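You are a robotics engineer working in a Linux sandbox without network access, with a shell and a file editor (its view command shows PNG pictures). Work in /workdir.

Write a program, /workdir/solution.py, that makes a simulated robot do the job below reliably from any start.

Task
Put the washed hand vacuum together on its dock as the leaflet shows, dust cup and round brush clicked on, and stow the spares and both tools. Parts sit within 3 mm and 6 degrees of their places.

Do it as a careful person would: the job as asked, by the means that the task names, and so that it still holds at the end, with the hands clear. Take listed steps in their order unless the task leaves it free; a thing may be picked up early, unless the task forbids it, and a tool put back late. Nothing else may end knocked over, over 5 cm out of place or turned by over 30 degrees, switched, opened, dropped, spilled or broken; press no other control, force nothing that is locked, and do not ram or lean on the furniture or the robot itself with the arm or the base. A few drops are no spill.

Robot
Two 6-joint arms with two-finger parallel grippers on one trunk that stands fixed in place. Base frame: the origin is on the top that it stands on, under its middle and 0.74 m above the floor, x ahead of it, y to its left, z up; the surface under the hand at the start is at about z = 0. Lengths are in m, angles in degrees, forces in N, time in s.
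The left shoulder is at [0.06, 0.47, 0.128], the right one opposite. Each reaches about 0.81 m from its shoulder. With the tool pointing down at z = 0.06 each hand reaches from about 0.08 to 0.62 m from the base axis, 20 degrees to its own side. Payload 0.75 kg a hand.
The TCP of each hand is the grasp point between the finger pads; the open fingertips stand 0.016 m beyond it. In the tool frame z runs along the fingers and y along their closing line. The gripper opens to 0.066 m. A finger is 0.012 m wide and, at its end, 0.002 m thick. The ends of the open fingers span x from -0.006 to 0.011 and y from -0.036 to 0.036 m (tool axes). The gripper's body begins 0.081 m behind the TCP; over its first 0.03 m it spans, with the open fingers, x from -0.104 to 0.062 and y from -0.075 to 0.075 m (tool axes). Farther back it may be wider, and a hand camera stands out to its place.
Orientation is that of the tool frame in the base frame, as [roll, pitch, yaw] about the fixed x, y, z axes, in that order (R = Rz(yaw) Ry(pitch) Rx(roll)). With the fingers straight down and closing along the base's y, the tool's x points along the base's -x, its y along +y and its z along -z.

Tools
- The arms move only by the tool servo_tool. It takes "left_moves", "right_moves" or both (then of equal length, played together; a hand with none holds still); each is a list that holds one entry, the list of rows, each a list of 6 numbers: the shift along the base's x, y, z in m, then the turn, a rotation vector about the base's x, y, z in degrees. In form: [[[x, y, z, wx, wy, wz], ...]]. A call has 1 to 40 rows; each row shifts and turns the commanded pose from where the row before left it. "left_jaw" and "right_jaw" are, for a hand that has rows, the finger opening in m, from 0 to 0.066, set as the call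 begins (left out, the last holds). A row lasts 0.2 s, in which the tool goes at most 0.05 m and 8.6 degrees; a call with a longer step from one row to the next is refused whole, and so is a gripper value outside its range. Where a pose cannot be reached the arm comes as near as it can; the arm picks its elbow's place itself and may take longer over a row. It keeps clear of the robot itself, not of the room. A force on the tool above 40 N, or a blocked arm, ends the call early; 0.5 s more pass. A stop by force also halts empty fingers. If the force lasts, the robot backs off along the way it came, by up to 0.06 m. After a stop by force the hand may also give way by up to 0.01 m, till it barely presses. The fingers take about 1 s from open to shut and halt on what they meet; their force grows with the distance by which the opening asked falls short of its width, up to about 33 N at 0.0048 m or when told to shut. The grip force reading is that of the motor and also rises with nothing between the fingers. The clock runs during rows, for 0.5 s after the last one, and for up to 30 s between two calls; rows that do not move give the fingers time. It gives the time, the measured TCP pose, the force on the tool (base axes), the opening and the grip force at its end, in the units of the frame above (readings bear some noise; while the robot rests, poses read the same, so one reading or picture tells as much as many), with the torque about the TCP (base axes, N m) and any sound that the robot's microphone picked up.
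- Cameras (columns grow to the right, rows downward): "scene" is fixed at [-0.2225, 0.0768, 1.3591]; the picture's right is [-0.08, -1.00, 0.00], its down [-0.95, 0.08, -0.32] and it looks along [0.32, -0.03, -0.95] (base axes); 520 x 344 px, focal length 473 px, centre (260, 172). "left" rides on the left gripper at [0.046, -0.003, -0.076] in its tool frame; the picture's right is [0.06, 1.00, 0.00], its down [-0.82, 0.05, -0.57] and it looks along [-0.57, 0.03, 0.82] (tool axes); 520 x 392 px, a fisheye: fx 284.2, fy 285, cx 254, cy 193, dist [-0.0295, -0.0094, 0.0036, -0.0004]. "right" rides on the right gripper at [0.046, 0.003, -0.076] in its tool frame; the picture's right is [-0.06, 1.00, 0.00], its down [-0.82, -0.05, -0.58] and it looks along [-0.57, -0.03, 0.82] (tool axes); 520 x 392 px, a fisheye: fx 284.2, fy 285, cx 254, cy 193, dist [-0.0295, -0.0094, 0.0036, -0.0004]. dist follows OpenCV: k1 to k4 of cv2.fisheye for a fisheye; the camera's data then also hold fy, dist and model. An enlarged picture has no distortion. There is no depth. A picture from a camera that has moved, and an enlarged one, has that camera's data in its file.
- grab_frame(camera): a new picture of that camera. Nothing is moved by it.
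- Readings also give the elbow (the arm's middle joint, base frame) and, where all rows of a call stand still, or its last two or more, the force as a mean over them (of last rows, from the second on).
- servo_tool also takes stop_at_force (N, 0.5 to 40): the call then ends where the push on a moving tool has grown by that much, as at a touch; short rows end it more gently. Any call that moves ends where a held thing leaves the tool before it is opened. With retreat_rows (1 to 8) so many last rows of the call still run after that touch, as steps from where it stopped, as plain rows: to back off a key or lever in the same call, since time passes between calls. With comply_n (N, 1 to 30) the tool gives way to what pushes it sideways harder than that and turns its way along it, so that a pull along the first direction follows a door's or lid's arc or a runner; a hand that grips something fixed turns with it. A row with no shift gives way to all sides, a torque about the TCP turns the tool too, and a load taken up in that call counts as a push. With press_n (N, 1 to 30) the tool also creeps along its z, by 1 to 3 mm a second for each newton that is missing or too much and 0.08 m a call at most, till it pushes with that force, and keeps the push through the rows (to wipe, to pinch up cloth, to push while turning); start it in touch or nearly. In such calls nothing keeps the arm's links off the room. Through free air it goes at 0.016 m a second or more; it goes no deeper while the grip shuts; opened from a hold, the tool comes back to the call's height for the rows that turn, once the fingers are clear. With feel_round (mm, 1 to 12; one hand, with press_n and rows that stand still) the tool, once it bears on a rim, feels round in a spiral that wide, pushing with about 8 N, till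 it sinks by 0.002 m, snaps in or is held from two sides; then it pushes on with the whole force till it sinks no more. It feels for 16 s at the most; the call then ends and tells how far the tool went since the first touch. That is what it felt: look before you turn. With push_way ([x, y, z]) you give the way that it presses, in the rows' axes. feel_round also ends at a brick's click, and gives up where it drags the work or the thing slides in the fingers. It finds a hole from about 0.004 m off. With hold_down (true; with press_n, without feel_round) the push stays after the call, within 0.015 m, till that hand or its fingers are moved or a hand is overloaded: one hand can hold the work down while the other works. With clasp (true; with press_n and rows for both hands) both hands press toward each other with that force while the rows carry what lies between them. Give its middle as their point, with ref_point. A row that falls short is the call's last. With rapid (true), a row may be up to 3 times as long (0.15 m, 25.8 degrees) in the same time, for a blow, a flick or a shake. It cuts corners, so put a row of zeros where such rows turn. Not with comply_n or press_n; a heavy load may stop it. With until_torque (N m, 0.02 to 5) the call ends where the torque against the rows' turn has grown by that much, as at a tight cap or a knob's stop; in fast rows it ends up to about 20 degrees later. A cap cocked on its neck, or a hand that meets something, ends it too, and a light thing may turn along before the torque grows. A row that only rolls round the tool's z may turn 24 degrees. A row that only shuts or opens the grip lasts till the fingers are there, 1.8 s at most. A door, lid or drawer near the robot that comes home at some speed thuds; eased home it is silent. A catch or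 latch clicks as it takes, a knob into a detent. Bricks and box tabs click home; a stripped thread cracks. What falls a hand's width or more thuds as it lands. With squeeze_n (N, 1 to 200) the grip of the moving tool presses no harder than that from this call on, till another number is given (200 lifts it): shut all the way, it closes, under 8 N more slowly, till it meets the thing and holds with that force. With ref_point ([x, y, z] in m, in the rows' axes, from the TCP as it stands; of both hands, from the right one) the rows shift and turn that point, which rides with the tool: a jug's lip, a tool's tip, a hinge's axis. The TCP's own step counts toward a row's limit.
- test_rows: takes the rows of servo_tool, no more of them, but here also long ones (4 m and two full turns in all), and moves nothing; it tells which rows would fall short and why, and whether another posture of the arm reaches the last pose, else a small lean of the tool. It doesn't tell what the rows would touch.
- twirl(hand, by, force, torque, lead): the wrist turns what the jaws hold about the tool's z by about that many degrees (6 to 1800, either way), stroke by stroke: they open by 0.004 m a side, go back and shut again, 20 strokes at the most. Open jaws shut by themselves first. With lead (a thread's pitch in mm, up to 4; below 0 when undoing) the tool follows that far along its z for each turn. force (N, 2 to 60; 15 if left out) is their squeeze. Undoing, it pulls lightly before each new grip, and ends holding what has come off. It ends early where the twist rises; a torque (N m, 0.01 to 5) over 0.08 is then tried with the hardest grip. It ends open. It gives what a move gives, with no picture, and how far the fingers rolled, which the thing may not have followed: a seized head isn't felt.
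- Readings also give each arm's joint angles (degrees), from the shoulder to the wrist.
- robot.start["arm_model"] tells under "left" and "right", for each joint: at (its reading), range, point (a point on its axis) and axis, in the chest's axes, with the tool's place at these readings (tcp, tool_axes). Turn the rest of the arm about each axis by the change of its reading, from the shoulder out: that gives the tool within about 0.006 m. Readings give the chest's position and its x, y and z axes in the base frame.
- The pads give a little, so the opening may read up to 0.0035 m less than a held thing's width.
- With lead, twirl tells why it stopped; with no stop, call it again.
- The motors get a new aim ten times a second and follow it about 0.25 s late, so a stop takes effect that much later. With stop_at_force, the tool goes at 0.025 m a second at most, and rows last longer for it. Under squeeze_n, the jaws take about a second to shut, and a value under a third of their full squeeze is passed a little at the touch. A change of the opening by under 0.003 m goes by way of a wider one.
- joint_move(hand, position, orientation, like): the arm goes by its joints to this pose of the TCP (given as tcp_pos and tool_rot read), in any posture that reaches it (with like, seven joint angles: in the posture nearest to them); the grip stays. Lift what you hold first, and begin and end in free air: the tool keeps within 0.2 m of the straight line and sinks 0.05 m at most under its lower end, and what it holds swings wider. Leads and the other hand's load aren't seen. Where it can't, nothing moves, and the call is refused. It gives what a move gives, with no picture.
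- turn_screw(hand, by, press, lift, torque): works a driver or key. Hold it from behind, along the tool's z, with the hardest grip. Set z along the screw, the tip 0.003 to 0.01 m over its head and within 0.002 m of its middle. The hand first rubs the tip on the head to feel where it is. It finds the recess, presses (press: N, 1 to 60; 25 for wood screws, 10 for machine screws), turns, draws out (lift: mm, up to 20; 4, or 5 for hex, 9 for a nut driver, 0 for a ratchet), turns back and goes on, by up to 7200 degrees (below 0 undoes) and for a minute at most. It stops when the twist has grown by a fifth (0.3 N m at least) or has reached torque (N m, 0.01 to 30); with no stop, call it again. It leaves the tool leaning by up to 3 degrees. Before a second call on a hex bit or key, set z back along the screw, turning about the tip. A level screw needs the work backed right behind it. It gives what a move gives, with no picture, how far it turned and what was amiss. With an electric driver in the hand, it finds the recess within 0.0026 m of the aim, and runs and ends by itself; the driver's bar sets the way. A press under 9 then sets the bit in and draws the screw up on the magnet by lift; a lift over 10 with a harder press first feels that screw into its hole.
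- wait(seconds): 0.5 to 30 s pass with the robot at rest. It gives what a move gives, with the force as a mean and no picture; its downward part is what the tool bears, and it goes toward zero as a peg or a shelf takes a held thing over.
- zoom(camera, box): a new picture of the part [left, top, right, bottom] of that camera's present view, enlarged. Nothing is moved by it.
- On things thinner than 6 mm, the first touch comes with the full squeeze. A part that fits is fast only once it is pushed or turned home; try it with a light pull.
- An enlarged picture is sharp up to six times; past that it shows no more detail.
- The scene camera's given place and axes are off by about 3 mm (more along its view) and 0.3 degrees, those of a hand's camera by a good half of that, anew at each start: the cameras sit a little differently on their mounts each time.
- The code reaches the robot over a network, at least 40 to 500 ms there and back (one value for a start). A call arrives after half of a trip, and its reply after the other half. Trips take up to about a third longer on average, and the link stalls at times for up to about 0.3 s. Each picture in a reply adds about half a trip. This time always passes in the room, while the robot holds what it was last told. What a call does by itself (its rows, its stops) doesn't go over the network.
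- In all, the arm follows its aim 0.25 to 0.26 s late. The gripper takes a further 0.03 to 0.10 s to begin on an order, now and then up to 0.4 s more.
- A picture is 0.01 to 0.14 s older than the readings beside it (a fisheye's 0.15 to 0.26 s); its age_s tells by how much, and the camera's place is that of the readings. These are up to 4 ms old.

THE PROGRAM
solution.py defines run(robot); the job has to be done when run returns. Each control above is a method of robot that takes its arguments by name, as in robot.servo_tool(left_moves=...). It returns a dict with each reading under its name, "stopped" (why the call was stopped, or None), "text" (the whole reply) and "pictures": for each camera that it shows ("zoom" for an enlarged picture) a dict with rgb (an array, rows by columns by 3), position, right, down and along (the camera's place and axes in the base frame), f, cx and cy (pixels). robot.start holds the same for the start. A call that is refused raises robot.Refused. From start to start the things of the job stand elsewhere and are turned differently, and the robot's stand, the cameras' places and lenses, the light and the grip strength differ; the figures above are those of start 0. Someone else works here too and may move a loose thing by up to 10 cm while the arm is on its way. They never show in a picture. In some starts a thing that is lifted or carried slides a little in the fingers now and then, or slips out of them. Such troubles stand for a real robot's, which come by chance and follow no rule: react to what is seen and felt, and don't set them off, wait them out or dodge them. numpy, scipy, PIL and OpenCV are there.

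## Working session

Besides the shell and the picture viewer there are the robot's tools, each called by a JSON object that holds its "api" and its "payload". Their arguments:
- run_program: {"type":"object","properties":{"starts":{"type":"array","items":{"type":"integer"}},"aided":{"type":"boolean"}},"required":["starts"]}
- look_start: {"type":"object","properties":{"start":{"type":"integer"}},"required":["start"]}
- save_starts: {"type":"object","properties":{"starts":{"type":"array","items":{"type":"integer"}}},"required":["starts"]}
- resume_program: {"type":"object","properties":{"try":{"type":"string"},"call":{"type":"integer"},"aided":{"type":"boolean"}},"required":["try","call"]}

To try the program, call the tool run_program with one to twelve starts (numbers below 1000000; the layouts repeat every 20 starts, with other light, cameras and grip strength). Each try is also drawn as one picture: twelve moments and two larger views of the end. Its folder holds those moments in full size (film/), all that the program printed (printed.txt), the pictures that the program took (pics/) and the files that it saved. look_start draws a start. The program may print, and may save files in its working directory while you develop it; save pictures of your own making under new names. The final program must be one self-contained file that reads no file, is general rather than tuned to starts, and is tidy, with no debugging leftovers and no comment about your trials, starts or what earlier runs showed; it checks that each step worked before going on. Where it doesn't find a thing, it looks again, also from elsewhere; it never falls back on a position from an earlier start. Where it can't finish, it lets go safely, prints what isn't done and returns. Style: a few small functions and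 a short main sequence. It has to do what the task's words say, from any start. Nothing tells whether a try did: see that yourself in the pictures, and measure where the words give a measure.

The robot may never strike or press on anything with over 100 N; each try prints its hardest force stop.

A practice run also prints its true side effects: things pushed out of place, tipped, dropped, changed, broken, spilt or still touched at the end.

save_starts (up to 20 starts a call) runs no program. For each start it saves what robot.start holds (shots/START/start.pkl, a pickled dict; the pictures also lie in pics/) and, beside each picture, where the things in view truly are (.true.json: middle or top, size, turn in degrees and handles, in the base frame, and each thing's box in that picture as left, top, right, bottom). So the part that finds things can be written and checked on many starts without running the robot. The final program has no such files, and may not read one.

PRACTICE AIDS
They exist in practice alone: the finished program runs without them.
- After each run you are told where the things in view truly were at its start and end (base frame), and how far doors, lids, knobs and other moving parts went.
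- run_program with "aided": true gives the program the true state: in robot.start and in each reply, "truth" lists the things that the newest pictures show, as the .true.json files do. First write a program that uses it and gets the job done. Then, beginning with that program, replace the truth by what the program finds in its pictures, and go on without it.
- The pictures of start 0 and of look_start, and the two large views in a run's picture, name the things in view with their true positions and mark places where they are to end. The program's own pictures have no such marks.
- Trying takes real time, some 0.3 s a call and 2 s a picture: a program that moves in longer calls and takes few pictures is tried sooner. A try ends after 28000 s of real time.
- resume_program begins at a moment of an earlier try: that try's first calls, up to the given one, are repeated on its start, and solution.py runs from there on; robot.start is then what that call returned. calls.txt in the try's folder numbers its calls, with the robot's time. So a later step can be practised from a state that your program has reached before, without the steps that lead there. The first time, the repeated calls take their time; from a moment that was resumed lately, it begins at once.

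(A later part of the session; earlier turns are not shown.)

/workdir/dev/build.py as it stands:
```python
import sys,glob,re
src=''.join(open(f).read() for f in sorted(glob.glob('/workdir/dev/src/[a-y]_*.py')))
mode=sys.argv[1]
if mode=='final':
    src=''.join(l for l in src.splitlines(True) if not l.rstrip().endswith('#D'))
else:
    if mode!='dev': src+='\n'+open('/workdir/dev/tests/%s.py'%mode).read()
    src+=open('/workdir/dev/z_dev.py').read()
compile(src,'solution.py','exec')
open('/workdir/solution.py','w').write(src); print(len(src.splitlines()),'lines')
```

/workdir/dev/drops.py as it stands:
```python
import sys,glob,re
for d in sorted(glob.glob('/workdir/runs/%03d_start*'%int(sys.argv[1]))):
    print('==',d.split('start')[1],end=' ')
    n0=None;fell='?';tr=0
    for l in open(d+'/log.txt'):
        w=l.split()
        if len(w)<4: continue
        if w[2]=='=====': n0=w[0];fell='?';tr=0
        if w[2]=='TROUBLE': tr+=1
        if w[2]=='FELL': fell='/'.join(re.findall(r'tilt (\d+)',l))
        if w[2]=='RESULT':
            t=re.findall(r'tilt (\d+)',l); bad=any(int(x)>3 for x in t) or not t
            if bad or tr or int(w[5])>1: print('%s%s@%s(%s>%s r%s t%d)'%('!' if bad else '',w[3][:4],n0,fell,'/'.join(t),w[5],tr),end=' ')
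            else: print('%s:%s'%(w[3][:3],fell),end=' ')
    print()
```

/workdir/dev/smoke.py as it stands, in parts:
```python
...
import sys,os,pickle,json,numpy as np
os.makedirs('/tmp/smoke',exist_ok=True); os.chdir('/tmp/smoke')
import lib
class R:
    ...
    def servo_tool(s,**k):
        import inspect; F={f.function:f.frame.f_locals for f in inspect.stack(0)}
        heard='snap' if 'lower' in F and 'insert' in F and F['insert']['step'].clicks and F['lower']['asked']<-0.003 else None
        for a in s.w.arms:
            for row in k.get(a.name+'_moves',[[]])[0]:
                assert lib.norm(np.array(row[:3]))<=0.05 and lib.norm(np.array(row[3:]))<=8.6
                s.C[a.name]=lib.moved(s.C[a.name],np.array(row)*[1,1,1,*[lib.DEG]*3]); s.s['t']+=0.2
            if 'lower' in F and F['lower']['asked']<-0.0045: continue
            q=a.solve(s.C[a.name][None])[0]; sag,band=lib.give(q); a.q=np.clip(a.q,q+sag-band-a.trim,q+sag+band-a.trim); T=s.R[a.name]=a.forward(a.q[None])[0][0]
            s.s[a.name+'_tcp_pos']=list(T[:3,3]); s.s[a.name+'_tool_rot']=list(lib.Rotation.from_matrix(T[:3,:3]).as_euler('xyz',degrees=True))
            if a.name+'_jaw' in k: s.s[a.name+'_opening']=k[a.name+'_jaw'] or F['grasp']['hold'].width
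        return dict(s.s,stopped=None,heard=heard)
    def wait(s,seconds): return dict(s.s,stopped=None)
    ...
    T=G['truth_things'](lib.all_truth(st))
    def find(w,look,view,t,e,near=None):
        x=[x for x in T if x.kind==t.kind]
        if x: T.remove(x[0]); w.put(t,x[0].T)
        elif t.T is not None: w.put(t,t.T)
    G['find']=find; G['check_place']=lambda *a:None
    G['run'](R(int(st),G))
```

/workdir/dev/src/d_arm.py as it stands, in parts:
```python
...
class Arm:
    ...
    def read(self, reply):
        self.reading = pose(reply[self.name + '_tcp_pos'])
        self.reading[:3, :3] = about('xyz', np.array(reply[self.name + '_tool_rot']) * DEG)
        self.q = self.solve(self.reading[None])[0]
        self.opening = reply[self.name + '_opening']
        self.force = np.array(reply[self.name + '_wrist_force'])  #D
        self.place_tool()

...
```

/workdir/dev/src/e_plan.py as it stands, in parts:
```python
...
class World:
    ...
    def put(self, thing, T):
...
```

```bash
cd /workdir/dev; cat src/f_survey.py
```

```text
# ---------------------------------------------------------------- finding things by their colours

TABLE = np.array(list(product(range(-120, 720, 4), range(-600, 600, 4), [0]))) * MM
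TO_TONE = np.array([[1 / 3, 1 / 3, 1 / 3], [1, 0, -1], [-0.5, 1, -0.5]], np.float32).T
WOOD_RGB = np.array([1.25, 0.95, 0.68])
CLEAR, FAIR = 0.72, 0.58
STANDING, LYING, PROPPED = doubt_of(5, 0.1, 0.05, 8), doubt_of(5, 1.5, 2, 8), doubt_of(5, 8, 9, 9)
DRAB = list(COLOURS).index('drab')


def paint(view, table, things):
    """For each pixel, the colour and the distance of what is known to be there."""
    eye = view.frame[:3, 3]
    spots = [np.c_[view.balls + [0, 0, 0, 5 * MM], np.full(len(view.balls), DRAB)]]
    for shape, T in things + [(shape, view.frame @ place) for shape, place in view.blockers]:
        skin = shape.skin[np.sum(shape.skin[:, 5:] * (carry(inv(T), eye) - shape.skin[:, :3]), axis=1) > 0]
        spots.append(np.c_[carry(T, skin[:, :3]), skin[:, 3:5]])
    spots = np.vstack(spots)
    away, pixels = norm(spots[:, :3] - eye), view.project(spots[:, :3]).round().astype(int).tolist()
    ahead = (spots[:, :3] - eye) @ view.frame[:3, 2]
    sizes = spots[:, 3] * view.focal[0] / (ahead if view.fisheye is None else away)
    canvas = np.full((*view.free.shape, 2), (DRAB, np.inf), np.float32)
    cv2.fillConvexPoly(canvas, cv2.convexHull(view.project(table).clip(-9999, 9999).astype(np.int32)), (0, np.inf))
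    for i in np.argsort(-away):
        if ahead[i] > 0.3 * away[i]:
            cv2.circle(canvas, pixels[i], int(sizes[i] + 0.9), (spots[i, 4], away[i]), -1)
    return canvas[..., 0].astype(int), canvas[..., 1]


class Clues:
    """What a picture shows beyond the known things: for each pixel and colour, odds from -1 to 1.
    Colours are judged against the table's; an enlarged picture takes its exposure from the wide one."""

    def __init__(self, world, view, wide=None, but=()):
        self.view, table = view, wide.table if wide else TABLE
        shown = table[view.free[self.pixels(table)] > 0]
        rgb = view.rgb[self.pixels(shown)] + 1
        if wide:
            self.gain = wide.gain * (wide.view.rgb[wide.pixels(shown)].sum() + 1) / (rgb.sum() + 1)
        else:
            warmth = rgb[:, 0] - rgb[:, 2]
            self.gain = WOOD_RGB / np.median(rgb[warmth > 0.6 * np.percentile(warmth, 85)], axis=0)
        tone = np.log((view.tone - 25) * self.gain.astype(np.float32) + 0.15) @ TO_TONE
        misfit = np.dstack([np.square(tone - np.float32(mean)) @ np.float32(spread) ** -2
                            for mean, spread in COLOURS.values()])
        if not wide:
            wood = shown[cv2.dilate(misfit[..., 0], np.ones((5, 5)))[self.pixels(shown)] < 5]
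            low, high = np.percentile(wood, [0.2, 99.8], axis=0)
            table = table[np.all((low <= table) & (table <= high), axis=1)]
        self.table = table
        expected, self.depth = paint(view, table, world.placed(but))
        known = np.minimum(np.take_along_axis(misfit, expected[..., None], 2), misfit[..., :1]).clip(None, 12)
        self.odds = ((known - misfit) / 5).clip(-1, 1)

    def pixels(self, points):
        columns, rows = np.moveaxis(self.view.project(points).round().astype(int), -1, 0)
        return rows.clip(0, len(self.view.free) - 1), columns.clip(0, len(self.view.free.T) - 1)

    def tally(self, shape, T, shifts=np.zeros((1, 3)), count=1000, size=1):
        """For a pose and shifts of it, these areas of a shape: what speaks for it less what speaks
        against it, what speaks at all, what is in sight, and all."""
        skin = shape.skin[:count]
        points = carry(T, shape.middle + size * (skin[:, :3] - shape.middle)) + shifts[:, None]
        rays, at = self.view.frame[:3, 3] - points, self.pixels(points)
        away = norm(rays)
        area = np.einsum('...i,...i', rays, skin[:, 5:] @ T[:3, :3].T).clip(0) / away
        seen = area * self.view.free[at] * (away < self.depth[at] + 8 * MM)
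        odds = self.odds[(*at, skin[:, 4].astype(int))] * (np.isinf(self.depth[at]) | (not shape.clear))
        return np.sum([seen * odds, seen * abs(odds), seen, area], axis=-1)

    def match(self, shape, T, shifts=np.zeros((1, 3)), count=1000):
        """How far the picture has a shape's colours within its outline and not beyond (1 at best)."""
        good, telling, _, whole = self.tally(shape, T, shifts, count)
        beyond = self.tally(shape, T, shifts, count, 1.5)[0].clip(0)
        return (good - beyond) / (0.8 * telling + 0.2 * whole), telling

    def rank(self, shape, rests, spots):
        """The numbers of rests, and the spots for them, that the colours speak for; the best first."""
        promise = cv2.dilate(self.odds[..., np.unique(shape.skin[:, 4]).astype(int)].max(axis=-1), np.ones((5, 5)))
        found = []
        for number, rest in enumerate(rests):
            core = carry(rest.T, shape.skin[:60, :3])
            core = core.mean(axis=0), core[np.argsort(core[:, 2])[:20]].mean(axis=0)
            near = spots[promise[self.pixels(spots[:, None] + core)].max(axis=1) > 0.7]
            for count, kept in ((16, 800 + 1200 // len(rests)), (70, 60 + 500 // len(rests))):
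                near = near[np.argsort(-self.tally(shape, rest.T, near, count)[0])[:kept]]
            match, area = self.match(shape, rest.T, near, 250)
            found.append(np.c_[match * area ** 0.3, np.full(len(near), number), near][match > 0.15])
        found = np.vstack(found)
        found = found[np.argsort(-found[:, 0])]
        return found[:, 1].astype(int), found[:, 2:]


Rest = namedtuple('Rest', 'side T doubt')
Found = namedtuple('Found', 'merit T')


def best_of(found):
    return max(found, key=lambda one: one.merit, default=Found(0, None))


def resting(shape, lean, spin, yaw=0):
    """A shape that is turned so and touches the plane z = 0, its middle over the origin."""
    T = np.eye(4)
    T[:3, :3] = about('ZYZ', np.array([yaw, lean, spin]) * DEG)
    T[:3, 3] = -np.r_[carry(T, shape.middle)[:2], carry(T, shape.edges[:, :3])[:, 2].min()]
    return T


def spins(shape, step):
    return [0] if shape.round else range(0, 180, step)


def stable_sides(shape, step):
    """(lean, spin) of a part that stands, lies on one of its sides, or stands on its head."""
    def height(side):
        return carry(resting(shape, *side), shape.middle)[2]

    lying = [min(product(range(78, 103), [spin]), key=height) for spin in spins(shape, step)]
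    return [(0, 0), *lying, (180, 0)]


def rests_on(shape, sides, doubt=LYING):
    """The poses of a part on each of some sides, all round."""
    rests = []
    for lean, spin in sides:
        for yaw in range(0, 360 if lean % 180 else 1 if shape.round else 180, 15):
            T = resting(shape, lean, spin, yaw)
            roll = np.r_[0, 0, 0, T[:3, 2] * 8 * DEG * (not shape.round)]
            tipped = doubt_moved(doubt, -T[:3, :3] @ shape.middle) + np.outer(roll, roll)
            rests.append(Rest((lean, spin), T, tipped if lean else STANDING))
    return rests


def whereabouts(world, thing, table, found_well):
    """Where a thing may be, as pairs of rests and of spots for them; the likelier ones first."""
    shape, dock, step = thing.shape, world.one('dock'), world.next_step()
    if thing.kind == 'leaflet':
        yield [Rest(0, turned(yaw), doubt_of(10, 4, 0.5, 16)) for yaw in range(-125, -54, 5)], table[::11]
    elif thing.kind == 'dock':
        yield [Rest(yaw // 90, turned(yaw), STANDING) for yaw in range(0, 360, 6)], table[::3]
    elif not thing.doubtful:
        yield rests_on(shape, [(0, 0)]), table
    elif dock:
        top, *plate = dock.shape.solids[0].rows[-1]
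        ground = table + np.outer(side_gap(*carry(inv(dock.T), table).T[:2], *plate) < 0, UP * top)
        if step and step.kind == thing.kind:
            goal = world.goal(step)
            leans = [(lean, turned(yaw) @ pose(turn=[0, lean * DEG, 0]) @ turned(yaw_of(goal) / DEG - yaw))
                     for lean, yaw in [(0, 0), *product((10, 20, 30), range(0, 360, 30))]]
            spots = product(range(-9, 10, 3), range(-9, 10, 3), range(0, step.rims[0] - step.home + 1, 3))
            yield [Rest(0, leans[0][1], doubt_of(1, 5, 2, 3))], goal[:3, 3] + np.outer(range(0, 6, 2), UP * MM)
            yield [Rest(lean, T, PROPPED) for lean, T in leans], goal[:3, 3] + np.array(list(spots)) * MM
        yield rests_on(shape, stable_sides(shape, 30)), ground
        if not found_well():
            by_something = world.gaps(np.c_[table + 0.02 * UP, np.full(len(table), shape.reach)], [thing]) < 5 * MM
            yield rests_on(shape, product(range(15, 180, 15), spins(shape, 45)), PROPPED), ground[by_something]


def appraise(world, pictures, thing, T, doubt):
    """Fit a thing near pose T, in one picture after another. The merit tells how well edges and
    colours agree with it; a fallen part has less where it would run into something."""
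    shape, merits, counts = thing.shape, [], []
    for clues in pictures:
        fit = locate(clues.view, [(shape, np.eye(4))], T, doubt, world.placed([thing]), 2, (7, 4, 2, 1.2, 0.8))
        T, doubt = fit.T, fit.spread + doubt_of(3, 1.5, 0.7, 1)
        match = clues.match(shape, T)[0][0]
        merits.append(fit.score + 0.4 * (max(match, 0) if thing.step else match))
        counts.append(fit.count + 1)
    log('  appraise', thing.kind, np.array(merits), counts, match, carry(T, shape.middle) / MM, lean_of(T) / DEG, np.arctan2(T[1, 2], T[0, 2]) / DEG)  #D
    if any(norm(carry(T, shape.middle) - place) < 0.025 for place in thing.not_at):
        return Found(0, T)
    sunk = -world.gaps(np.c_[carry(T, shape.skin[:150, :3]), np.zeros(150)], [thing]).min() * (lean_of(T) > 45 * DEG)
    return Found(np.average(merits, weights=counts) - 15 * max(0, sunk - 6 * MM), T)


def identify(world, pictures, thing, rests, spots):
    """The best of the poses that the first of some enlarged pictures suggests for a thing."""
    numbers, spots = pictures[0].rank(thing.shape, rests, spots)
    found, sides = [], []
    while len(numbers) and len(found) < 26:
        rest = rests[numbers[0]]
        if sides.count(rest.side) < (4 if best_of(found).merit > 1 or len(rests) == 1 else 12):
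            sides.append(rest.side)
            found.append(appraise(world, pictures, thing, moved(rest.T, spots[0]), rest.doubt))
        other = (numbers != numbers[0]) | (norm(spots - spots[0]) > 0.02 + 0.1 * thing.shape.reach)
        numbers, spots = numbers[other], spots[other]
    return best_of(found)


def search(world, look, wide, thing, rests, spots, earlier):
    """Enlarge the places where a wide picture suggests a thing, and give the best find."""
    shape, found = thing.shape, []
    numbers, places = wide.rank(shape, rests, spots)
    while len(places) and len(found) < 4 and best_of(found).merit < CLEAR + 0.1:
        middle = places[0] + carry(rests[numbers[0]].T, shape.middle)
        radius = min(0.6 * shape.reach, 0.06) + 0.015
        view = look(around(pose(middle), shape.reach + radius, -shape.reach, shape.reach))
        found.append(identify(world, [Clues(world, view, wide, [thing]), *earlier], thing, rests,
                              spots[norm(spots - places[0]) < radius + 0.015]))
        log(' place', thing.kind, len(rests), places[0] / MM, found[-1].merit)  #D
        elsewhere = norm(places - places[0]) > radius
        numbers, places = numbers[elsewhere], places[elsewhere]
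    return best_of(found)


def find(world, look, view, thing, enough, earlier=()):
    """Look for a thing in a view, and note its place if it shows well enough. Tells whether it did.
    With earlier pictures of it, only its surroundings are searched."""
    wide, found = Clues(world, view, but=[thing]), []
    table = wide.table[norm((wide.table - thing.middle)[:, :2]) < 0.08] if earlier else wide.table
    for rests, spots in whereabouts(world, thing, table, lambda: best_of(found).merit > CLEAR + 0.15 * len(earlier)):
        found.append(search(world, look, wide, thing, rests, spots, earlier))
    merit, T = best_of(found)
    log('FIND', thing.kind, view.tag, [round(float(f.merit), 2) for f in found], *([carry(T, thing.shape.middle) / MM, lean_of(T) / DEG, yaw_of(T) / DEG] if merit else []), tru(thing.kind))  #D
    if merit > enough:
        world.put(thing, T)
    return merit > enough


def check_place(world, wide, thing):
    """See whether a thing is still where it was. One that is out of sight is taken to be."""
    clues = Clues(world, world.look(thing.bounds(0.02)), wide, [thing])
    _, _, seen, whole = clues.tally(thing.shape, thing.T)
    merit, T = appraise(world, [clues], thing, thing.T, doubt_of(3, 0.1, 0.05, 2))
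    log('check', thing.kind, thing.step is not None, merit, thing.merit, (seen / whole)[0], dd(thing.T, T), tru(thing.kind))  #D
    if merit < (0.27 if thing.step else max(0.5, 0.7 * thing.merit)):
        if seen > 0.6 * whole:
            world.lose(thing)
    elif merit > CLEAR and not thing.step:
        world.put(thing, T)
        thing.merit = merit


def take_bearings(world, arm, view):
    """Set an arm's error right by all the things that stand in known places."""
    marks = [thing for thing in world.standing() if not thing.doubtful and thing.kind != 'leaflet']
    if marks:
        sight(world, arm, view, marks, FIRST_SLACK)


def look_closer(world, points, distance, side=0):
    """Bring the nearer free hand's camera over some points. Gives that arm and its view."""
    arm = min(world.arms, key=lambda arm: (arm.load is not None, norm(points[0] - arm.shoulder)))
    park(world, arm.other)
    arm.set_jaw(OPEN)
    unsure = [thing for thing in world.things if thing.doubtful]
    travel(world, arm, viewpoint(world, arm, points, unsure, distance, 55, side))
    view = arm.look()
    take_bearings(world, arm, view)
    return arm, view


def outlooks(world):
    """Cameras, their views and the merit that counts there: the scene, the next seat, the table from the hands."""
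    yield world.look, world.look(), CLEAR
    step = world.next_step()
    aims = [(np.array([[x, y, 0.03]]), 0.34, CLEAR)
            for x, y in ((0.12, 0.1), (0.3, 0.05), (0.42, 0.25), (0.42, -0.25), (0.3, -0.05), (0.12, -0.1))]
    if step and world.one('dock') and any(thing.doubtful and thing.kind == step.kind for thing in world.lost):
        aims.insert(0, (around(world.goal(step), 5 * MM, 12 * MM, 30 * MM), 0.2, FAIR))
    for points, distance, enough in aims:
        with suppress(Trouble):
            arm, view = look_closer(world, points, distance)
            if enough == CLEAR:
                yield world.look, world.look(), CLEAR
            yield arm.look, view, enough
    park_both(world)
    yield world.look, world.look(), FAIR


def find_lost(world):
    for look, view, enough in outlooks(world):
        for thing in list(world.lost):
            find(world, look, view, thing, FAIR if thing.kind == 'leaflet' else enough)
        if all(thing.kind == 'leaflet' for thing in world.lost):
            return
    for thing in world.lost:
        thing.doubtful, thing.not_at = thing.kind in GRIPS, []


def survey(world):
    """Bring the places of all things up to date."""
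    park_both(world)
    wide = Clues(world, world.look())
    for thing in world.standing():
        if not (thing.step or thing.doubtful or thing.kind == 'leaflet'):
            check_place(world, wide, thing)
    if world.lost:
        find_lost(world)
    for part in world.seated():
        if world.one('dock') and world.under(part.T)[-1] is part:
            check_place(world, wide, part)


def inspect(world, part):
    """See from close by, and from two sides, just how a part rests."""
    earlier = []
    for side in (40, -40, 0):
        arm, view = look_closer(world, part.bounds(-5 * MM), 0.2, side)
        if earlier and find(world, arm.look, view, part, FAIR, earlier):
            part.not_at = []
            return
        earlier = [Clues(world, arm.look(part.bounds(0.03)), Clues(world, view, but=[part]), [part])]
    part.not_at.append(part.middle)
    raise Trouble(f'the {part.kind} is not where it seemed to be', part)
```

```bash
cd /workdir/dev; cat src/g_skill.py src/h_main.py; cat z_dev.py tests/drops.py
```

```text
# ---------------------------------------------------------------- seeing from the hands

SEEN = 0.29
SLACK, FIRST_SLACK, WIDE_SLACK = doubt_of(0.7, 0.7, 0.25, 0.25), doubt_of(4, 2, 0.5, 2), doubt_of(10, 10, 3, 3)
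SLIP_DOUBT = np.diag(np.array([3 * MM, 0.8 * MM, 3 * MM, 2 * DEG, 5 * DEG, 2 * DEG]) ** 2)


def locate_things(world, view, things, doubt, guess=None):
    """Fit things as one body; the fit gives the pose of the first."""
    anchor = things[0].T
    return locate(view, [(thing.shape, inv(anchor) @ thing.T) for thing in things],
                  anchor if guess is None else guess, doubt, world.placed(things))


def sight(world, arm, view, things, slack=SLACK):
    """Set an arm's error right by things in its view. Tells whether they were seen."""
    known = things[0].T
    arm.loosen(known, slack)
    fit = locate_things(world, view, things, arm.doubt_at(known))
    log(' sight', arm.name, things[0].kind, fit.score, fit.count, dd(known, fit.T), sd(fit.spread))  #D
    if fit.score > SEEN:
        arm.correct(fit.T, known, fit.spread)
        view.frame = known @ inv(fit.T) @ view.frame
    return fit.score > SEEN


def must_sight(world, arm, view, things, slack=SLACK):
    if not sight(world, arm, view, things, slack):
        raise Trouble(f'the {things[0].kind} is not where it was', world.one('dock') if things[0].step else things[0])


def blur(view, T, across, along):
    """The doubt that stays in any fit: so many mm across the line of sight and along it."""
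    ray = np.r_[unit(T[:3, 3] - view.frame[:3, 3]), 0, 0, 0]
    return doubt_of(across, across, 0.5, 0.5) + np.outer(ray, ray) * (along * MM) ** 2


def check_grip(world, arm, view):
    """Find how the part lies in the fingers, where it may have slid or swung. Gives the doubt about that."""
    def merit(fit):
        return fit.score - norm(step_between(part.T, fit.T) * [3, 3, 3, 0.2, 0.2, 0.2])

    part, pad, axes = arm.load, arm.tool @ pose(PAD), np.kron(np.eye(2), arm.tool[:3, :3])
    doubt = doubt_moved(axes @ SLIP_DOUBT @ axes.T, (part.T - pad)[:3, 3])
    slid = [moved(arm.tool @ arm.first_grip, -UP * slide) for slide in (0, 0.01, 0.02)]
    fit = max((locate_things(world, view, [part], doubt, T) for T in [part.T, *slid]), key=merit)
    if fit.score < SEEN + 0.06:
        swung = [pad @ pose(turn=[0, swing * DEG, 0]) @ inv(pad) @ part.T for swing in (-30, -15, 15, 30)]
        fit = max(fit, *(locate_things(world, view, [part], doubt, T) for T in swung), key=merit)
    log(' grip', fit.score, fit.count, dd(part.T, fit.T), sd(fit.spread))  #D
    if fit.score < SEEN:
        return doubt
    part.T, arm.grip = fit.T, inv(arm.tool) @ fit.T
    return fit.spread + blur(view, part.T, 0.4, 1.5)


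def watch(world, arm, part, step, doubt):
    """Fit a part in an enlarged picture that also shows the things it is to sit on."""
    guides = world.guides(step)
    top = guides[0].T[2, 3] + guides[0].shape.height - part.T[2, 3]
    view = arm.look(around(part.T, 0.04, top - 0.05, max(top + 0.03, min(part.shape.height, 0.065))))
    must_sight(world, arm, view, guides)
    fit = locate_things(world, view, [part], doubt)
    log(' watch', fit.score, fit.count, dd(part.T, fit.T), sd(fit.spread), 'ray', unit(part.T[:3, 3] - view.frame[:3, 3]))  #D
    fit.spread = fit.spread + arm.doubt_at(part.T) + blur(view, part.T, 0.15, 2)
    return fit


def measure(world, arm, step):
    """Find the held part's pose over its seat with the cameras of both hands."""
    part, view = arm.load, arm.look()
    in_hand = check_grip(world, arm, view)
    sight(world, arm, view, world.guides(step))
    for slack in (in_hand, WIDE_SLACK):
        arm.loosen(part.T, slack)
        doubt = arm.doubt_at(part.T)
        fit = watch(world, arm.other, part, step, doubt + doubt_of(2, 2, 1.5, 1.5))
        if fit.score > SEEN:
            gain = doubt @ inv(doubt + fit.spread)
            arm.correct(part.T, moved(part.T, gain @ step_between(part.T, fit.T)), doubt - gain @ doubt)
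            return
    raise Trouble(f'the {part.kind} is not seen at its seat')


def seems_home(world, arm, part, step):
    """Whether an arm's camera shows that a part is in its place."""
    goal, fit = world.goal(step), watch(world, arm, part, step, doubt_of(2, 2, 2, 3))
    miss = (fit.T - goal)[:3, 3]
    twist = 0 if part.shape.round else np.arcsin(abs(np.sin(yaw_of(fit.T) - yaw_of(goal))))
    near = miss @ np.linalg.solve(fit.spread[:3, :3] + np.eye(3) * (2.5 * MM) ** 2, miss) < 1
    log('END', dd(goal, fit.T), near, tru(part.kind))  #D
    return fit.score > SEEN and near and max(lean_of(fit.T), twist) < 4.5 * DEG


# ---------------------------------------------------------------- handling

def grasp(world, part, hold):
    """Bring the fingers round a part by sight, and shut them."""
    arm, T = hold.arm, part.T @ hold.pose
    park(world, arm.other)
    arm.set_jaw(hold.opening)
    travel(world, arm, backed_off(T))
    for back, slack in ((35 * MM, FIRST_SLACK), (12 * MM, 4 * SLACK), (0, SLACK), (0, SLACK)):
        view = arm.look(None if back else around(part.T, part.shape.radius + 6 * MM, 0, part.shape.height))
        must_sight(world, arm, view, [part], slack)
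        arm.settle(backed_off(T, back), (2.5 * MM, 3 * MM) if back else (1.2 * MM, MM))
        log('at', dd(T, arm.tool), tru(part.kind))  #D
        if norm((backed_off(T, back) - arm.tool)[:3, 3]) > 8 * MM:
            raise Trouble(f'the hand does not get to the {part.kind}')
    arm.set_jaw(0)
    log('closed', arm.opening / MM, dd(T, arm.tool), arm.force)  #D
    if abs(arm.opening - hold.width + MM) > 5 * MM:
        arm.set_jaw(hold.opening)
        raise Trouble(f'the fingers missed the {part.kind}', part)
    arm.load_with(part)


def take(world, part, hold):
    """Pick a part up, clear of what it sits in."""
    arm = hold.arm
    rise = max([25 * MM] + [(below.T - part.T)[2, 3] + below.shape.height for below in world.under(part.T)])
    grasp(world, part, hold)
    arm.go(moved(arm.tool, UP * (rise + 15 * MM)), 8 * MM)
    check_grip(world, arm, arm.look())
    log('lifted', arm.opening / MM, dd(inv(hold.pose), arm.grip), tru(part.kind))  #D


def holding_at(arm, goal, height):
    """The tool's pose that puts the held part so high over a goal."""
    return moved(goal, UP * height) @ inv(arm.grip)


def height_over(part, goal):
    return part.T[2, 3] - goal[2, 3]


def lower(arm, goal, end, lag=4.5 * MM):
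    """Let the held part down to a height over the goal. Gives False where it meets something first."""
    asked = got = height_over(arm.load, goal)
    while asked > end:
        asked = max(end, min(asked - MM, got - lag - 0.5 * MM), asked - 4 * MM)
        stopped = arm.go(holding_at(arm, goal, asked), 2.5 * MM, free=False)['short']
        before, got = got, height_over(arm.load, goal)
        log('  down', asked / MM, dd(goal, arm.load.T), arm.force)  #D
        if stopped or arm.clicked or got - asked > lag and before - got < 0.7 * MM:
            return False
    return True


def press(arm, goal):
    if not arm.clicked:
        lower(arm, goal, -20 * MM, 12 * MM)


def line_up(world, arm, step, goal, rim):
    """Bring the held part's foot to the middle of its seat, just over the rim."""
    for height in (9, 7, 6):
        arm.settle(holding_at(arm, goal, rim + height * MM), (1.2 * MM, 2 * MM), 2, arm.grip[:3, 3])
        measure(world, arm, step)
        miss = step_between(goal, arm.load.T)
        log('over', dd(goal, arm.load.T), tru(arm.load.kind))  #D
        if norm(miss[:2]) < 2 * MM and norm(miss[3:]) < 1.5 * DEG:
            break
    for height in (5, 2.5):
        arm.settle(holding_at(arm, goal, rim + height * MM), (height * 0.2 * MM, 1.5 * MM), 4, arm.grip[:3, 3])
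    log('lined', dd(goal, arm.load.T))  #D


def let_go(arm):
    """Ease the push, open the fingers and back off."""
    T = arm.tool
    arm.unload()
    arm.go(T, free=False)
    arm.set_jaw(arm.opening + 14 * MM)
    log('opened', dd(T, arm.tool))  #D
    arm.go(backed_off(T, 12 * MM), 5 * MM)
    arm.go(backed_off(T), 10 * MM)


def set_down(world, arm, spot):
    """Put the held part on the table."""
    travel(world, arm, holding_at(arm, spot, 35 * MM))
    view = arm.look()
    check_grip(world, arm, view)
    take_bearings(world, arm, view)
    arm.settle(holding_at(arm, spot, 18 * MM), (2 * MM, 1.5 * MM))
    if lower(arm, spot, -25 * MM):
        raise Trouble('the table was not felt')
    arm.load.T, arm.load.doubtful = spot, arm.load.doubtful or lean_of(spot) > 10 * DEG
    let_go(arm)


def put_aside(world, arm):
    """Stand the held part in the open, or else lay it down so that it can be stood up next."""
    costs, spots = places_aside(world, arm, arm.load, arm.grip, arm.held_width)
    if not len(spots):
        raise Trouble(f'there is no room for the {arm.load.kind}')
    if lean_of(spots[0]) > 10 * DEG:
        costs += righting_costs(world, arm.load, spots).clip(None, 30)
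    set_down(world, arm, spots[costs.argmin()])


def bring_over(world, arm, step, goal, rims):
    """Carry the held part to its seat, and have the other hand look on from the side."""
    part, watcher = arm.load, arm.other
    travel(world, arm, holding_at(arm, goal, rims[0] + 30 * MM))
    sight(world, arm, arm.look(), world.on_dock(), FIRST_SLACK)
    gap = around(goal, part.shape.radius, rims[-1] + MM, rims[0] + 20 * MM)
    watcher.set_jaw(OPEN)
    travel(world, watcher, viewpoint(world, watcher, gap, [part, world.one('dock'), *world.under(goal)]))
    must_sight(world, watcher, watcher.look(), world.on_dock(), FIRST_SLACK)
    measure(world, arm, step)
    arm.settle(holding_at(arm, goal, rims[0] + 16 * MM), (3 * MM, 3 * MM), 2, arm.grip[:3, 3])


def insert(world, arm, step, goal, rims):
    """Lower the held part into its seat, lifting it and aiming anew whenever it lands on a rim."""
    part, rim = arm.load, rims[0]
    for _ in range(8):
        line_up(world, arm, step, goal, rim)
        if rim > rims[-1] and lower(arm, goal, rims[-1] + 8 * MM):
            rim = rims[-1]
            continue
        lower(arm, goal, (step.drop or -8) * MM)
        if step.clicks and height_over(part, goal) < 5 * MM:
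            press(arm, goal)
        if arm.clicked:
            return
        measure(world, arm, step)
        log('in?', dd(goal, part.T), arm.force, tru(part.kind))  #D
        if height_over(part, goal) < (step.drop + 2.5) * MM:
            if step.clicks:
                press(arm, goal)
            return
    raise Trouble(f'the {part.kind} does not go in')


def seat(world, arm, step, goal):
    """Put the held part into its place, let go, and see that it stays there."""
    part, rims = arm.load, [(rim - step.home) * MM for rim in step.rims]
    bring_over(world, arm, step, goal, rims)
    with suppress(Slip):
        insert(world, arm, step, goal, rims)
    part.T, part.doubtful = goal, True
    let_go(arm)
    if not (arm.clicked if step.clicks else any(seems_home(world, eye, part, step) for eye in (arm.other, arm))):
        raise Trouble(f'the {part.kind} is not home yet')
    world.accept(part, step)


# ---------------------------------------------------------------- the job

# The leaflet's steps. Lengths are in mm in the dock's frame: x along the dock, the height of the
# part's foot when home, the heights at which it meets a rim, and how far it is left to slide by itself.
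Step = namedtuple('Step', 'name kind guides x home rims clicks drop', defaults=(False, 0))
STEPS = [
    Step('motor unit', 'motor', ['dock'], 0, 8, [32]),
    Step('scent disc', 'disc', ['motor'], 0, 117, [141], drop=19.5),
    Step('filter', 'filter', ['motor'], 0, 129, [141]),
    Step('mesh guard', 'guard', ['motor'], 0, 141, [184]),
    Step('dust cup', 'cup', ['motor'], 0, 133, [193, 141], clicks=True),
    Step('round brush', 'brush', ['cup', 'motor'], 0, 218, [238], clicks=True),
    Step('spare battery', 'battery', ['dock'], -66, 8, [32]),
    Step('spare filter', 'filter', ['dock'], -122, 8, [32, 20]),
    Step('crevice tool', 'crevice', ['dock'], 64, 32, [52]),
    Step('upholstery tool', 'upholstery', ['dock'], 116, 32, [52]),
]
ROUNDS = 14


def plan_move(world, parts, step):
    """The easiest part to use, where to bring it next (its seat, or a better spot on the table),
    and the holds at both ends."""
    goal = world.goal(step)
    puts = holds(world, parts[0], goal, (step.rims[0] - step.home + 30) * MM)
    takes, part = min(((holds(world, part, part.T), part) for part in parts), key=lambda t: best_pair(t[0], puts)[0])
    (cost, first, last), stop = best_pair(takes, puts), None
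    log('=====', step.kind, cost, first.arm.name, first.width, 180 - lean_of(first.pose) / DEG)  #D
    if cost > 5 and min(hold.cost for hold in takes) < cost - 2:
        for point, yaw in product(free_spots(world, part, part.shape.radius), [0] if part.shape.round else range(0, 180, 45)):
            there = holds(world, part, pose(point) @ turned(yaw))
            leg = best_pair(takes, there)
            total = leg[0] + best_pair(there, puts)[0] + 2
            if total < cost:
                cost, stop, (_, first, last) = total, pose(point) @ turned(yaw), leg
        log('staged', cost, first.arm.name, first.width, 180 - lean_of(first.pose) / DEG, None if stop is None else stop[:3, 3])  #D
    return part, stop, first if cost < np.inf else None, last


def fetch(world, part):
    """Pick up a part that has fallen or stands awkwardly, and put it down in the open."""
    best = (np.inf, None)
    for hold in odd_holds(world, part):
        if hold.cost < best[0] - 3:
            cost = hold.cost + places_aside(world, hold.arm, part, inv(hold.pose), hold.width)[0][0]
            best = min(best, (cost, hold), key=lambda option: option[0])
    if best[1] is None:
        raise Trouble(f'the {part.kind} is out of reach')
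    log('fetch', part.kind, best[0], best[1].cost, best[1].arm.name, best[1].width, best[1].opening, 180 - lean_of(best[1].pose) / DEG, 180 - lean_of(part.T @ best[1].pose) / DEG)  #D
    take(world, part, best[1])
    put_aside(world, best[1].arm)


def sort_out(world, part, step):
    """Look at a part that may rest in any way. Accept it if it is home or stands, else stand it up."""
    at_seat = norm((part.T - world.goal(step))[:3, 3]) < 20 * MM
    if at_seat and seems_home(world, look_closer(world, part.bounds(-5 * MM), 0.2)[0], part, step):
        if step.clicks:
            hold = min(holds(world, part, part.T), key=lambda hold: hold.cost)
            grasp(world, part, hold)
            press(hold.arm, part.T)
            let_go(hold.arm)
        world.accept(part, step)
        return
    inspect(world, part)
    if lean_of(part.T) < 6 * DEG and abs(part.T[2, 3]) < 4 * MM:
        part.T, part.doubtful = pose(part.T[:3, 3] * [1, 1, 0], UP * yaw_of(part.T)), False
    else:
        fetch(world, part)


def advance(world):
    """Do the next thing that the first open step needs."""
    step = world.next_step()
    parts = [thing for thing in world.things if thing.kind == step.kind and not thing.step]
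    if not parts or not world.one('dock'):
        raise Trouble(f'the {"dock" if parts else step.name} is not to be seen')
    for part in parts:
        if part.doubtful:
            sort_out(world, part, step)
        if part.doubtful or part.step:
            return
    part, stop, first, last = plan_move(world, parts, step)
    if first is None:
        fetch(world, part)
        return
    take(world, part, first)
    if stop is None:
        seat(world, first.arm, step, world.goal(step) @ last.pose @ inv(first.pose))
    else:
        set_down(world, first.arm, stop @ last.pose @ inv(first.pose))


def clear_hands(world):
    """Put down whatever is still held, and take the hands away."""
    for arm in world.arms:
        if arm.load:
            put_aside(world, arm)
        park(world, arm)


def attempt(world, action):
    """Do something, and tell whether it worked."""
    try:
        action(world)
    except (Trouble, world.robot.Refused) as trouble:
        print(f'Setback: {trouble}.')
        log('TROUBLE', trouble)  #D
        world.lose(getattr(trouble, 'lost', None))
        world.tried += [arm.tool for arm in world.arms]
        return False
    return True


def run(robot):
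    world, rounds = World(robot), []
    while rounds.count(world.next_step()) < ROUNDS:
        rounds.append(world.next_step())
        if attempt(world, survey) and attempt(world, clear_hands):
            if not world.open_steps():
                print('The hand vacuum is together on its dock, and the spares and tools are stowed.')
                return
            attempt(world, advance)
    attempt(world, clear_hands)
    print('Not done:', ', '.join(step.name for step in world.open_steps()) or 'the last check')

import pickle as _pickle, time as _time, traceback as _tb
np.set_printoptions(precision=2, suppress=True, linewidth=200)
NAMES={'charging dock':'dock','motor unit':'motor','scent disc':'disc','pleated filter':'filter','mesh guard':'guard','spare battery':'battery','crevice tool':'crevice','upholstery tool':'upholstery','dust cup':'cup','round dusting brush':'brush','leaflet':'leaflet'}
class _S: t0=_time.time(); cap=3000; n=0; t=0; truth=[]; lines=[]; fits=[]; calls=[]; kept=[]
def log(*a):
    s=' '.join('%.2f'%x if isinstance(x,float) else str(x) for x in a)
    with open('log.txt','a') as f: f.write('%d t%.0f %s\n'%(_S.n,_S.t,s))
def keep(*a): _S.kept.append((_S.n,)+a)
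def tpose(t): return pose([t['centre'][0],t['centre'][1],t['foot_top_z'][0]],[0,0,t['yaw']*DEG])
def truth_things(tr):
    return [Thing(NAMES[t['name']],tpose(t)) for t in tr if t['name'] in NAMES]
def tru(kind):
    return ' | '.join('%s xyz %s yaw %s tilt %s foot %s'%(kind,np.round(np.array(t['centre'])*1000).astype(int).tolist(),t['yaw'],t['tilt'],round(t['foot_top_z'][0]*1000)) for t in _S.truth if NAMES.get(t['name'])==kind)
class _Proxy:
    def __init__(s,r):
        s.r=r; s.start=r.start; s.Refused=r.Refused; _S.truth=r.start.get('truth') or []
        for k,p in (r.start.get('pictures') or {}).items(): p['tag']='000_'+k
    def __getattr__(s,name):
        def f(**kw):
            _S.n+=1
            if _time.time()-_S.t0>_S.cap: raise RuntimeError('time cap')
            r=getattr(s.r,name)(**kw)
            _S.t=r.get('t',_S.t) or _S.t
            if r.get('truth'): _S.truth=r['truth']
            for k,p in (r.get('pictures') or {}).items(): p['tag']='%03d_%s'%(_S.n,k)
            _S.calls.append((_S.n,name,kw,{k:v for k,v in r.items() if k!='pictures'}))
            if r.get('stopped'): log('STOPPED',r['stopped'])
            for k in r:
                if 'heard' in k and r[k]: log('SOUND',k,r[k])
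            return r
        return f
_vinit=View.__init__
def _vi(s,p,*a,**k): _vinit(s,p,*a,**k); s.tag=p.get('tag')
View.__init__=_vi
def _names(L):
    N={id(v):k for k,v in [*SHAPES.items(),*[(k,v) for k,v in globals().items() if isinstance(v,Shape)]]}
    return [(N.get(id(a)),b) for a,b in L]
_locate=locate
def locate(view,things,guess,doubt,others=(),*k,**kw):
    fit=_locate(view,things,guess,doubt,others,*k,**kw)
    _S.fits.append(dict(tag=view.tag,frame=view.frame.copy(),things=_names(things),guess=guess,doubt=doubt,others=_names(others),blockers=_names(view.blockers),balls=getattr(view,'balls',None),T=fit.T,score=fit.score,spread=fit.spread,count=fit.count,truth=_S.truth,k=k))
    return fit
_run=run
def run(robot):
    t0=_time.time()
    try: _run(_Proxy(robot))
    except Exception:
        log(_tb.format_exc()); print(_tb.format_exc()[-600:])
    finally:
        _pickle.dump(dict(fits=_S.fits,calls=_S.calls,kept=_S.kept),open('out.pkl','wb'))
        print('calls',_S.n,'sim',round(_S.t),'real',round(_time.time()-t0),'cpu',round(_time.process_time()))
def dd(A,B): return step_between(A,B)/[MM,MM,MM,DEG,DEG,DEG]
def sd(C): return np.sqrt(abs(C.diagonal()))/[MM,MM,MM,DEG,DEG,DEG]
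def run(robot):
    world = World(robot); attempt(world, survey)
    rng = np.random.default_rng(int(abs(robot.start['left_tcp_pos'][0]*1e4+robot.start['right_tcp_pos'][1]*1e4))+SEED)
    def drop(world):
        part, stop, first, last = plan_move(world, [t for t in world.things if t.kind == step.kind], step)
        take(world, part, first); arm = first.arm
        goal = (world.goal(step) if stop is None else stop) @ last.pose @ inv(first.pose)
        path = find_way(world, arm, holding_at(arm, goal, (step.rims[0] - step.home + 30) * MM))
        k = max(2, int(len(path) * rng.uniform(0.2, 0.9)))
        arm.follow(path[:k], 35 * MM); arm.unload(); arm.free_height = 0
        log('DROP', part.kind, part.T[:3, 3] / MM)
        world.lose(part)
        arm.follow(path[k-1:k+8], 20 * MM, free=False, **{arm.name + '_jaw': min(OPEN, arm.opening + 8 * MM)})
        robot.wait(seconds=2)
    for i in rng.permutation([0, 1, 2, 3, 4, 5, 6, 8, 9]):
        step = STEPS[i]; world.next_step = lambda: step
        if not world.one(step.kind): continue
        attempt(world, drop); n0 = _S.n
        for r in range(6):
            if attempt(world, survey) and attempt(world, clear_hands):
                if r == 0: log('FELL', tru(step.kind))
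                parts = [t for t in world.things if t.kind == step.kind and t.doubtful]
                if not parts and (r > 0 or not any(t.kind == step.kind for t in world.lost)): break
                if parts:
                    attempt(world, lambda w: sort_out(w, parts[0], step))
                    if not parts[0].doubtful: break
        world.look()
        log('RESULT', step.kind, 'rounds', r + 1, 'calls', _S.n - n0, 'doubtful', [t.kind for t in world.things if t.doubtful], 'lost', [t.kind for t in world.lost], tru(step.kind))
        world.lost = []
SEED = 0
```

```bash
cd /workdir/dev; export OPENBLAS_NUM_THREADS=1; cat ed.py; cat lib.py; cat t_find.py; python3 - <<'E'
s=open('smoke.py').read()
s=s.replace("return dict(s.s,stopped=None,heard=heard)","return dict(s.s,stopped=None,heard=heard,text='')")
s=s.replace("def find(w,look,view,t,e,near=None):","def find(w,look,view,t,e,earlier=()):")
s=s.replace("        elif t.T is not None: w.put(t,t.T)\n","        elif t.T is not None: w.put(t,t.T)\n        return t.T is not None\n")
open('smoke.py','w').write(s)
E
python3 build.py dev; time timeout 550 python3 - 0 1 < smoke.py
```

```text
def sub(f,*pairs):
    f='/workdir/dev/'+f; s=open(f).read()
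    for a,b in zip(pairs[::2],pairs[1::2]):
        assert s.count(a)==1,(s.count(a),a); s=s.replace(a,b)
    open(f,'w').write(s)
def between(f,a,b,new):
    f='/workdir/dev/'+f; s=open(f).read(); i=s.index(a); j=s.index(b,i) if b else len(s)
    open(f,'w').write(s[:i]+new+s[j:])
import sys,glob; sys.path.insert(0,'/workdir/dev')
from util import *
for _f in sorted(glob.glob('/workdir/dev/src/[a-y]_*.py')):
    exec(compile(open(_f).read(),_f,'exec'),globals())
NAMES={'charging dock':'dock','motor unit':'motor','scent disc':'disc','pleated filter':'filter','mesh guard':'guard','spare battery':'battery','crevice tool':'crevice','upholstery tool':'upholstery','dust cup':'cup','round dusting brush':'brush','leaflet':'leaflet'}
def tpose(t): return pose([t['centre'][0],t['centre'][1],t['foot_top_z'][0]],[0,0,t['yaw']*DEG])
def draw(view,things,T,others=(),k=2,im=None,col=(0,255,0),crop=None):
    if im is None: im=cv2.resize((255*(view.rgb[...,::-1]/255)**0.75).astype(np.uint8),None,fx=k,fy=k,interpolation=cv2.INTER_CUBIC)
    P,D=edges_in_view(view,things,T,others); u=view.project(P)
    u=u[sample(view.free,u)>0.99] if len(u) else u
    for x,y in (u+0.5)*k-0.5:
        cv2.circle(im,(int(round(x)),int(round(y))),0 if k<2 else 1,col,-1)
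    if crop and len(u):
        c=((u.max(0)+u.min(0))/2*k).astype(int); im=cv2.getRectSubPix(im,crop,(float(c[0]),float(c[1])))
    return im
def log(*a): pass
class Fake:
    def __init__(s,st): s.start=pickle.load(open(f'/workdir/shots/{st}/start.pkl','rb'))
def truth_things(tr):
    out=[]
    for t in tr:
        k=NAMES[t['name']]; out.append(Thing(k,tpose(t)))
    return out
def all_truth(st):
    seen={}
    for c in('scene','left','right'):
        for t in json.load(open(f'/workdir/shots/{st}/pics/000_{c}.true.json'))['things']: seen[t['name'],tuple(t['centre'])]=t
    return list(seen.values())
def shp(n): return SHAPES[n] if n in SHAPES else globals()[n]
def unn(L): return [(shp(n),T) for n,T in L]
def rundir(r):
    g=sorted(glob.glob(f'/workdir/runs/{r}' if 'start' in r else '/workdir/runs/%03d_start%s'%(int(r.split(':')[0]),r.split(':')[1]))); return g[-1]
def loadrun(r):
    d=rundir(r); o=pickle.load(open(d+'/out.pkl','rb'))
    files=sorted([f for f in glob.glob(d+'/pics/*.png') if '/000_' not in f],key=lambda f:int(os.path.basename(f).split('_')[0]))
    o['png']=dict(zip([c[0] for c in o['calls'] if c[1] in('zoom','grab_frame')],files))
    for f in o['fits']: f['n']=int(f['tag'].split('_')[0]); f['png']=o['png'].get(f['n']) or f"{d}/pics/{f['tag']}.png"
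    return o
def fview(f):
    v=View(loadpic(f['png'])); v.frame=f['frame']; v.blockers=unn(f['blockers'])
    if f.get('balls') is not None: v.balls=f['balls']
    return v
def dd(A,B): return step_between(A,B)/[MM,MM,MM,DEG,DEG,DEG]
def sd(C): return np.sqrt(abs(C.diagonal()))/[MM,MM,MM,DEG,DEG,DEG]
def tru(k): return ''
from mos import *
import lib,time
np.set_printoptions(precision=0,suppress=True)
LOG=[]
lib.log=lambda *a: LOG.append(a)
View.tag=None
tag=sys.argv[1]
for r in sys.argv[2:] or RUNS:
    m=Mosaic(r,'before'); w=World(m)
    for a in w.arms: a.read(m.servo)
    lib.park_both=lambda w:None; lib.outlooks=lambda w:[(w.look,w.look(),CLEAR)]
    for tg in ['before']+['before','after']*(tag=='after'):
        m=w.robot=Mosaic(r,tg); t0=time.time(); LOG.clear(); print(r,tg,end=' ')
        for a in w.arms: a.read(m.servo)
        survey(w)
        for a in LOG:
            if a[0]=='check': print(a[1][:3],'%.2f/%.1f'%(a[3],a[5]),end=' ')
            if a[0]=='FIND': print('|',a[1][:3],*a[3],end=' ')
        for t in w.things:
            tr=[x for x in m.truth if NAMES[x['name']]==t.kind]
            if not tr or t.kind=='leaflet': continue
            x=min(tr,key=lambda x:norm(t.middle-x['centre'])); e=norm(t.middle-x['centre'])/MM; le=abs(lean_of(t.T)/DEG-x['tilt'])
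            ye=0 if t.shape.round or x['tilt']>10 else abs((yaw_of(t.T)/DEG-x['yaw']+90)%(360 if t.kind=='dock' else 180)-90)
            if e>15 or le>6 or ye>5: print('BAD %s(%d,%d,%d)'%(t.kind,e,le,ye),end=' ')
        print('lost',[t.kind for t in w.lost],'t %.0f z %d'%(time.time()-t0,m.count))
    pickle.dump([(t.kind,t.T,t.doubtful) for t in w.things],open('/tmp/w_%s.pkl'%r,'wb'))
1837 linesTraceback (most recent call last):
  File "<stdin>", line 4, in <module>
ModuleNotFoundError: No module named 'lib'

real	0m0.090s
user	0m0.077s
sys	0m0.008s
```

```bash
cd /workdir/dev; export OPENBLAS_NUM_THREADS=1; time timeout 550 python3 smoke.py 0 1 ; grep -E "=====|staged|TROUBLE" /tmp/smoke/log.txt
```

```text
The hand vacuum is together on its dock, and the spares and tools are stowed.
calls 469 sim 400 real 20 cpu 20
The hand vacuum is together on its dock, and the spares and tools are stowed.
calls 469 sim 395 real 13 cpu 34
4 t6 ===== motor 0.00 left 0.05 10.00
47 t43 ===== disc 0.31 left 0.03 10.00
83 t75 ===== filter 0.26 left 0.03 10.00
122 t105 ===== guard 1.67 right 0.04 30.00
172 t144 ===== cup 0.96 left 0.02 20.00
225 t185 ===== brush 1.09 left 0.04 40.00
263 t223 ===== battery 39.71 right 0.04 60.00
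263 t223 staged 5.45 right 0.03 20.00 [ 0.19 -0.18  0.  ]
291 t244 ===== battery 2.76 left 0.03 40.00
336 t286 ===== filter 0.60 left 0.03 10.00
382 t323 ===== crevice 3.38 right 0.01 40.00
426 t359 ===== upholstery 0.64 right 0.06 20.00
real	0m33.859s
user	0m33.334s
sys	0m0.461s
```

```bash
cd /workdir/dev; export OPENBLAS_NUM_THREADS=1; sed -i "s#os.makedirs('/tmp/smoke',exist_ok=True); os.chdir('/tmp/smoke')#D='/tmp/smoke'+os.environ.get('SM',''); os.makedirs(D,exist_ok=True); os.chdir(D)#" smoke.py
cat >> smoke.py <<'E'
    L=open('log.txt').read().splitlines()
    print(st,' '.join((l.split()[3][:3]+':'+l.split()[4].split('.')[0]) if '=====' in l else '>'+l.split()[3].split('.')[0] if 'staged' in l else '['+l+']' for l in L if '=====' in l or 'staged' in l or 'TROUBLE' in l))
E
(SM=a timeout 550 python3 smoke.py 2 3 4 5 6 7 8 9 10 > /tmp/a.txt 2>&1 &  SM=b timeout 550 python3 smoke.py 11 12 13 14 15 16 17 18 19 > /tmp/b.txt 2>&1; wait); cat /tmp/a.txt /tmp/b.txt | grep -v "^The hand\|^calls"
```

```text
2 mot:0 dis:5 >2 dis:0 fil:0 gua:0 cup:0 bru:4 bat:3 fil:0 cre:2 uph:0
3 mot:0 dis:2 fil:0 gua:0 cup:3 bru:1 bat:3 fil:0 cre:3 uph:0
4 mot:0 dis:0 fil:0 gua:0 cup:1 bru:1 bat:3 fil:4 cre:13 >4 cre:1 uph:1
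5 mot:0 dis:1 fil:0 gua:1 cup:1 bru:0 bat:inf >5 bat:2 fil:0 cre:2 uph:0
6 mot:0 dis:0 fil:0 gua:0 cup:1 bru:0 bat:3 fil:0 cre:3 uph:0
7 mot:0 dis:0 fil:0 gua:0 cup:1 bru:1 bat:inf >5 bat:2 fil:0 cre:3 uph:0
8 mot:0 dis:4 fil:2 gua:1 cup:3 bru:1 bat:25 >4 bat:1 fil:0 cre:3 uph:0
Setback: there is no clear way.
Setback: there is no clear way.
Setback: there is no clear way.
Setback: there is no clear way.
Setback: there is no clear way.
Setback: there is no clear way.
Setback: there is no clear way.
Setback: there is no clear way.
Setback: there is no clear way.
Setback: there is no clear way.
Setback: there is no clear way.
Setback: there is no clear way.
Setback: there is no clear way.
Setback: there is no clear way.
Setback: there is no clear way.
Not done: spare filter, crevice tool, upholstery tool
9 mot:0 dis:0 fil:0 gua:0 cup:0 bru:1 bat:4 fil:12 >3 [319 t274 TROUBLE there is no clear way] [321 t277 TROUBLE there is no clear way] [323 t277 TROUBLE there is no clear way] [325 t278 TROUBLE there is no clear way] [327 t279 TROUBLE there is no clear way] [329 t280 TROUBLE there is no clear way] [331 t281 TROUBLE there is no clear way] [333 t281 TROUBLE there is no clear way] [335 t282 TROUBLE there is no clear way] [337 t283 TROUBLE there is no clear way] [339 t284 TROUBLE there is no clear way] [341 t285 TROUBLE there is no clear way] [343 t285 TROUBLE there is no clear way] [345 t286 TROUBLE there is no clear way] [345 t286 TROUBLE there is no clear way]
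10 mot:0 dis:0 fil:0 gua:0 cup:0 bru:1 bat:3 fil:0 cre:3 uph:0
11 mot:0 dis:0 fil:0 gua:1 cup:0 bru:0 bat:inf >5 bat:2 fil:0 cre:12 >4 cre:2 uph:0
12 mot:0 dis:0 fil:0 gua:0 cup:0 bru:0 bat:5 >5 bat:2 fil:0 cre:2 uph:0
13 mot:0 dis:0 fil:0 gua:9 >3 gua:0 cup:0 bru:4 bat:3 fil:0 cre:2 uph:0
Setback: the scent disc is not to be seen.
Setback: the scent disc is not to be seen.
Setback: the scent disc is not to be seen.
Setback: the scent disc is not to be seen.
Setback: the scent disc is not to be seen.
Setback: the scent disc is not to be seen.
Setback: the scent disc is not to be seen.
Setback: the scent disc is not to be seen.
Setback: the scent disc is not to be seen.
Setback: the scent disc is not to be seen.
Setback: the scent disc is not to be seen.
Setback: the scent disc is not to be seen.
Setback: the scent disc is not to be seen.
Setback: the scent disc is not to be seen.
Not done: scent disc, filter, mesh guard, dust cup, round brush, spare battery, spare filter, crevice tool, upholstery tool
14 mot:0 [92 t83 TROUBLE the scent disc is not to be seen] [118 t108 TROUBLE the scent disc is not to be seen] [144 t134 TROUBLE the scent disc is not to be seen] [170 t160 TROUBLE the scent disc is not to be seen] [196 t185 TROUBLE the scent disc is not to be seen] [222 t211 TROUBLE the scent disc is not to be seen] [248 t236 TROUBLE the scent disc is not to be seen] [274 t262 TROUBLE the scent disc is not to be seen] [300 t288 TROUBLE the scent disc is not to be seen] [326 t313 TROUBLE the scent disc is not to be seen] [352 t339 TROUBLE the scent disc is not to be seen] [378 t364 TROUBLE the scent disc is not to be seen] [404 t390 TROUBLE the scent disc is not to be seen] [430 t416 TROUBLE the scent disc is not to be seen]
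Setback: there is no clear way.
15 mot:0 dis:1 fil:0 gua:1 cup:3 bru:1 bat:24 >4 bat:2 fil:0 cre:inf >7 [396 t324 TROUBLE there is no clear way] cre:2 uph:2
Setback: there is no clear way.
16 mot:0 dis:inf >3 dis:0 fil:0 gua:0 cup:0 bru:0 bat:inf >5 bat:2 [332 t279 TROUBLE there is no clear way] bat:3 fil:0 cre:2 uph:0
17 mot:0 dis:0 fil:0 gua:0 cup:0 bru:0 bat:inf >6 bat:2 fil:0 cre:2 uph:0
18 mot:0 dis:1 fil:0 gua:0 cup:2 bru:1 bat:22 >6 bat:3 fil:0 cre:3 uph:0
19 mot:0 dis:1 fil:0 gua:1 cup:3 bru:1 bat:27 >4 bat:2 fil:0 cre:3 uph:0
```

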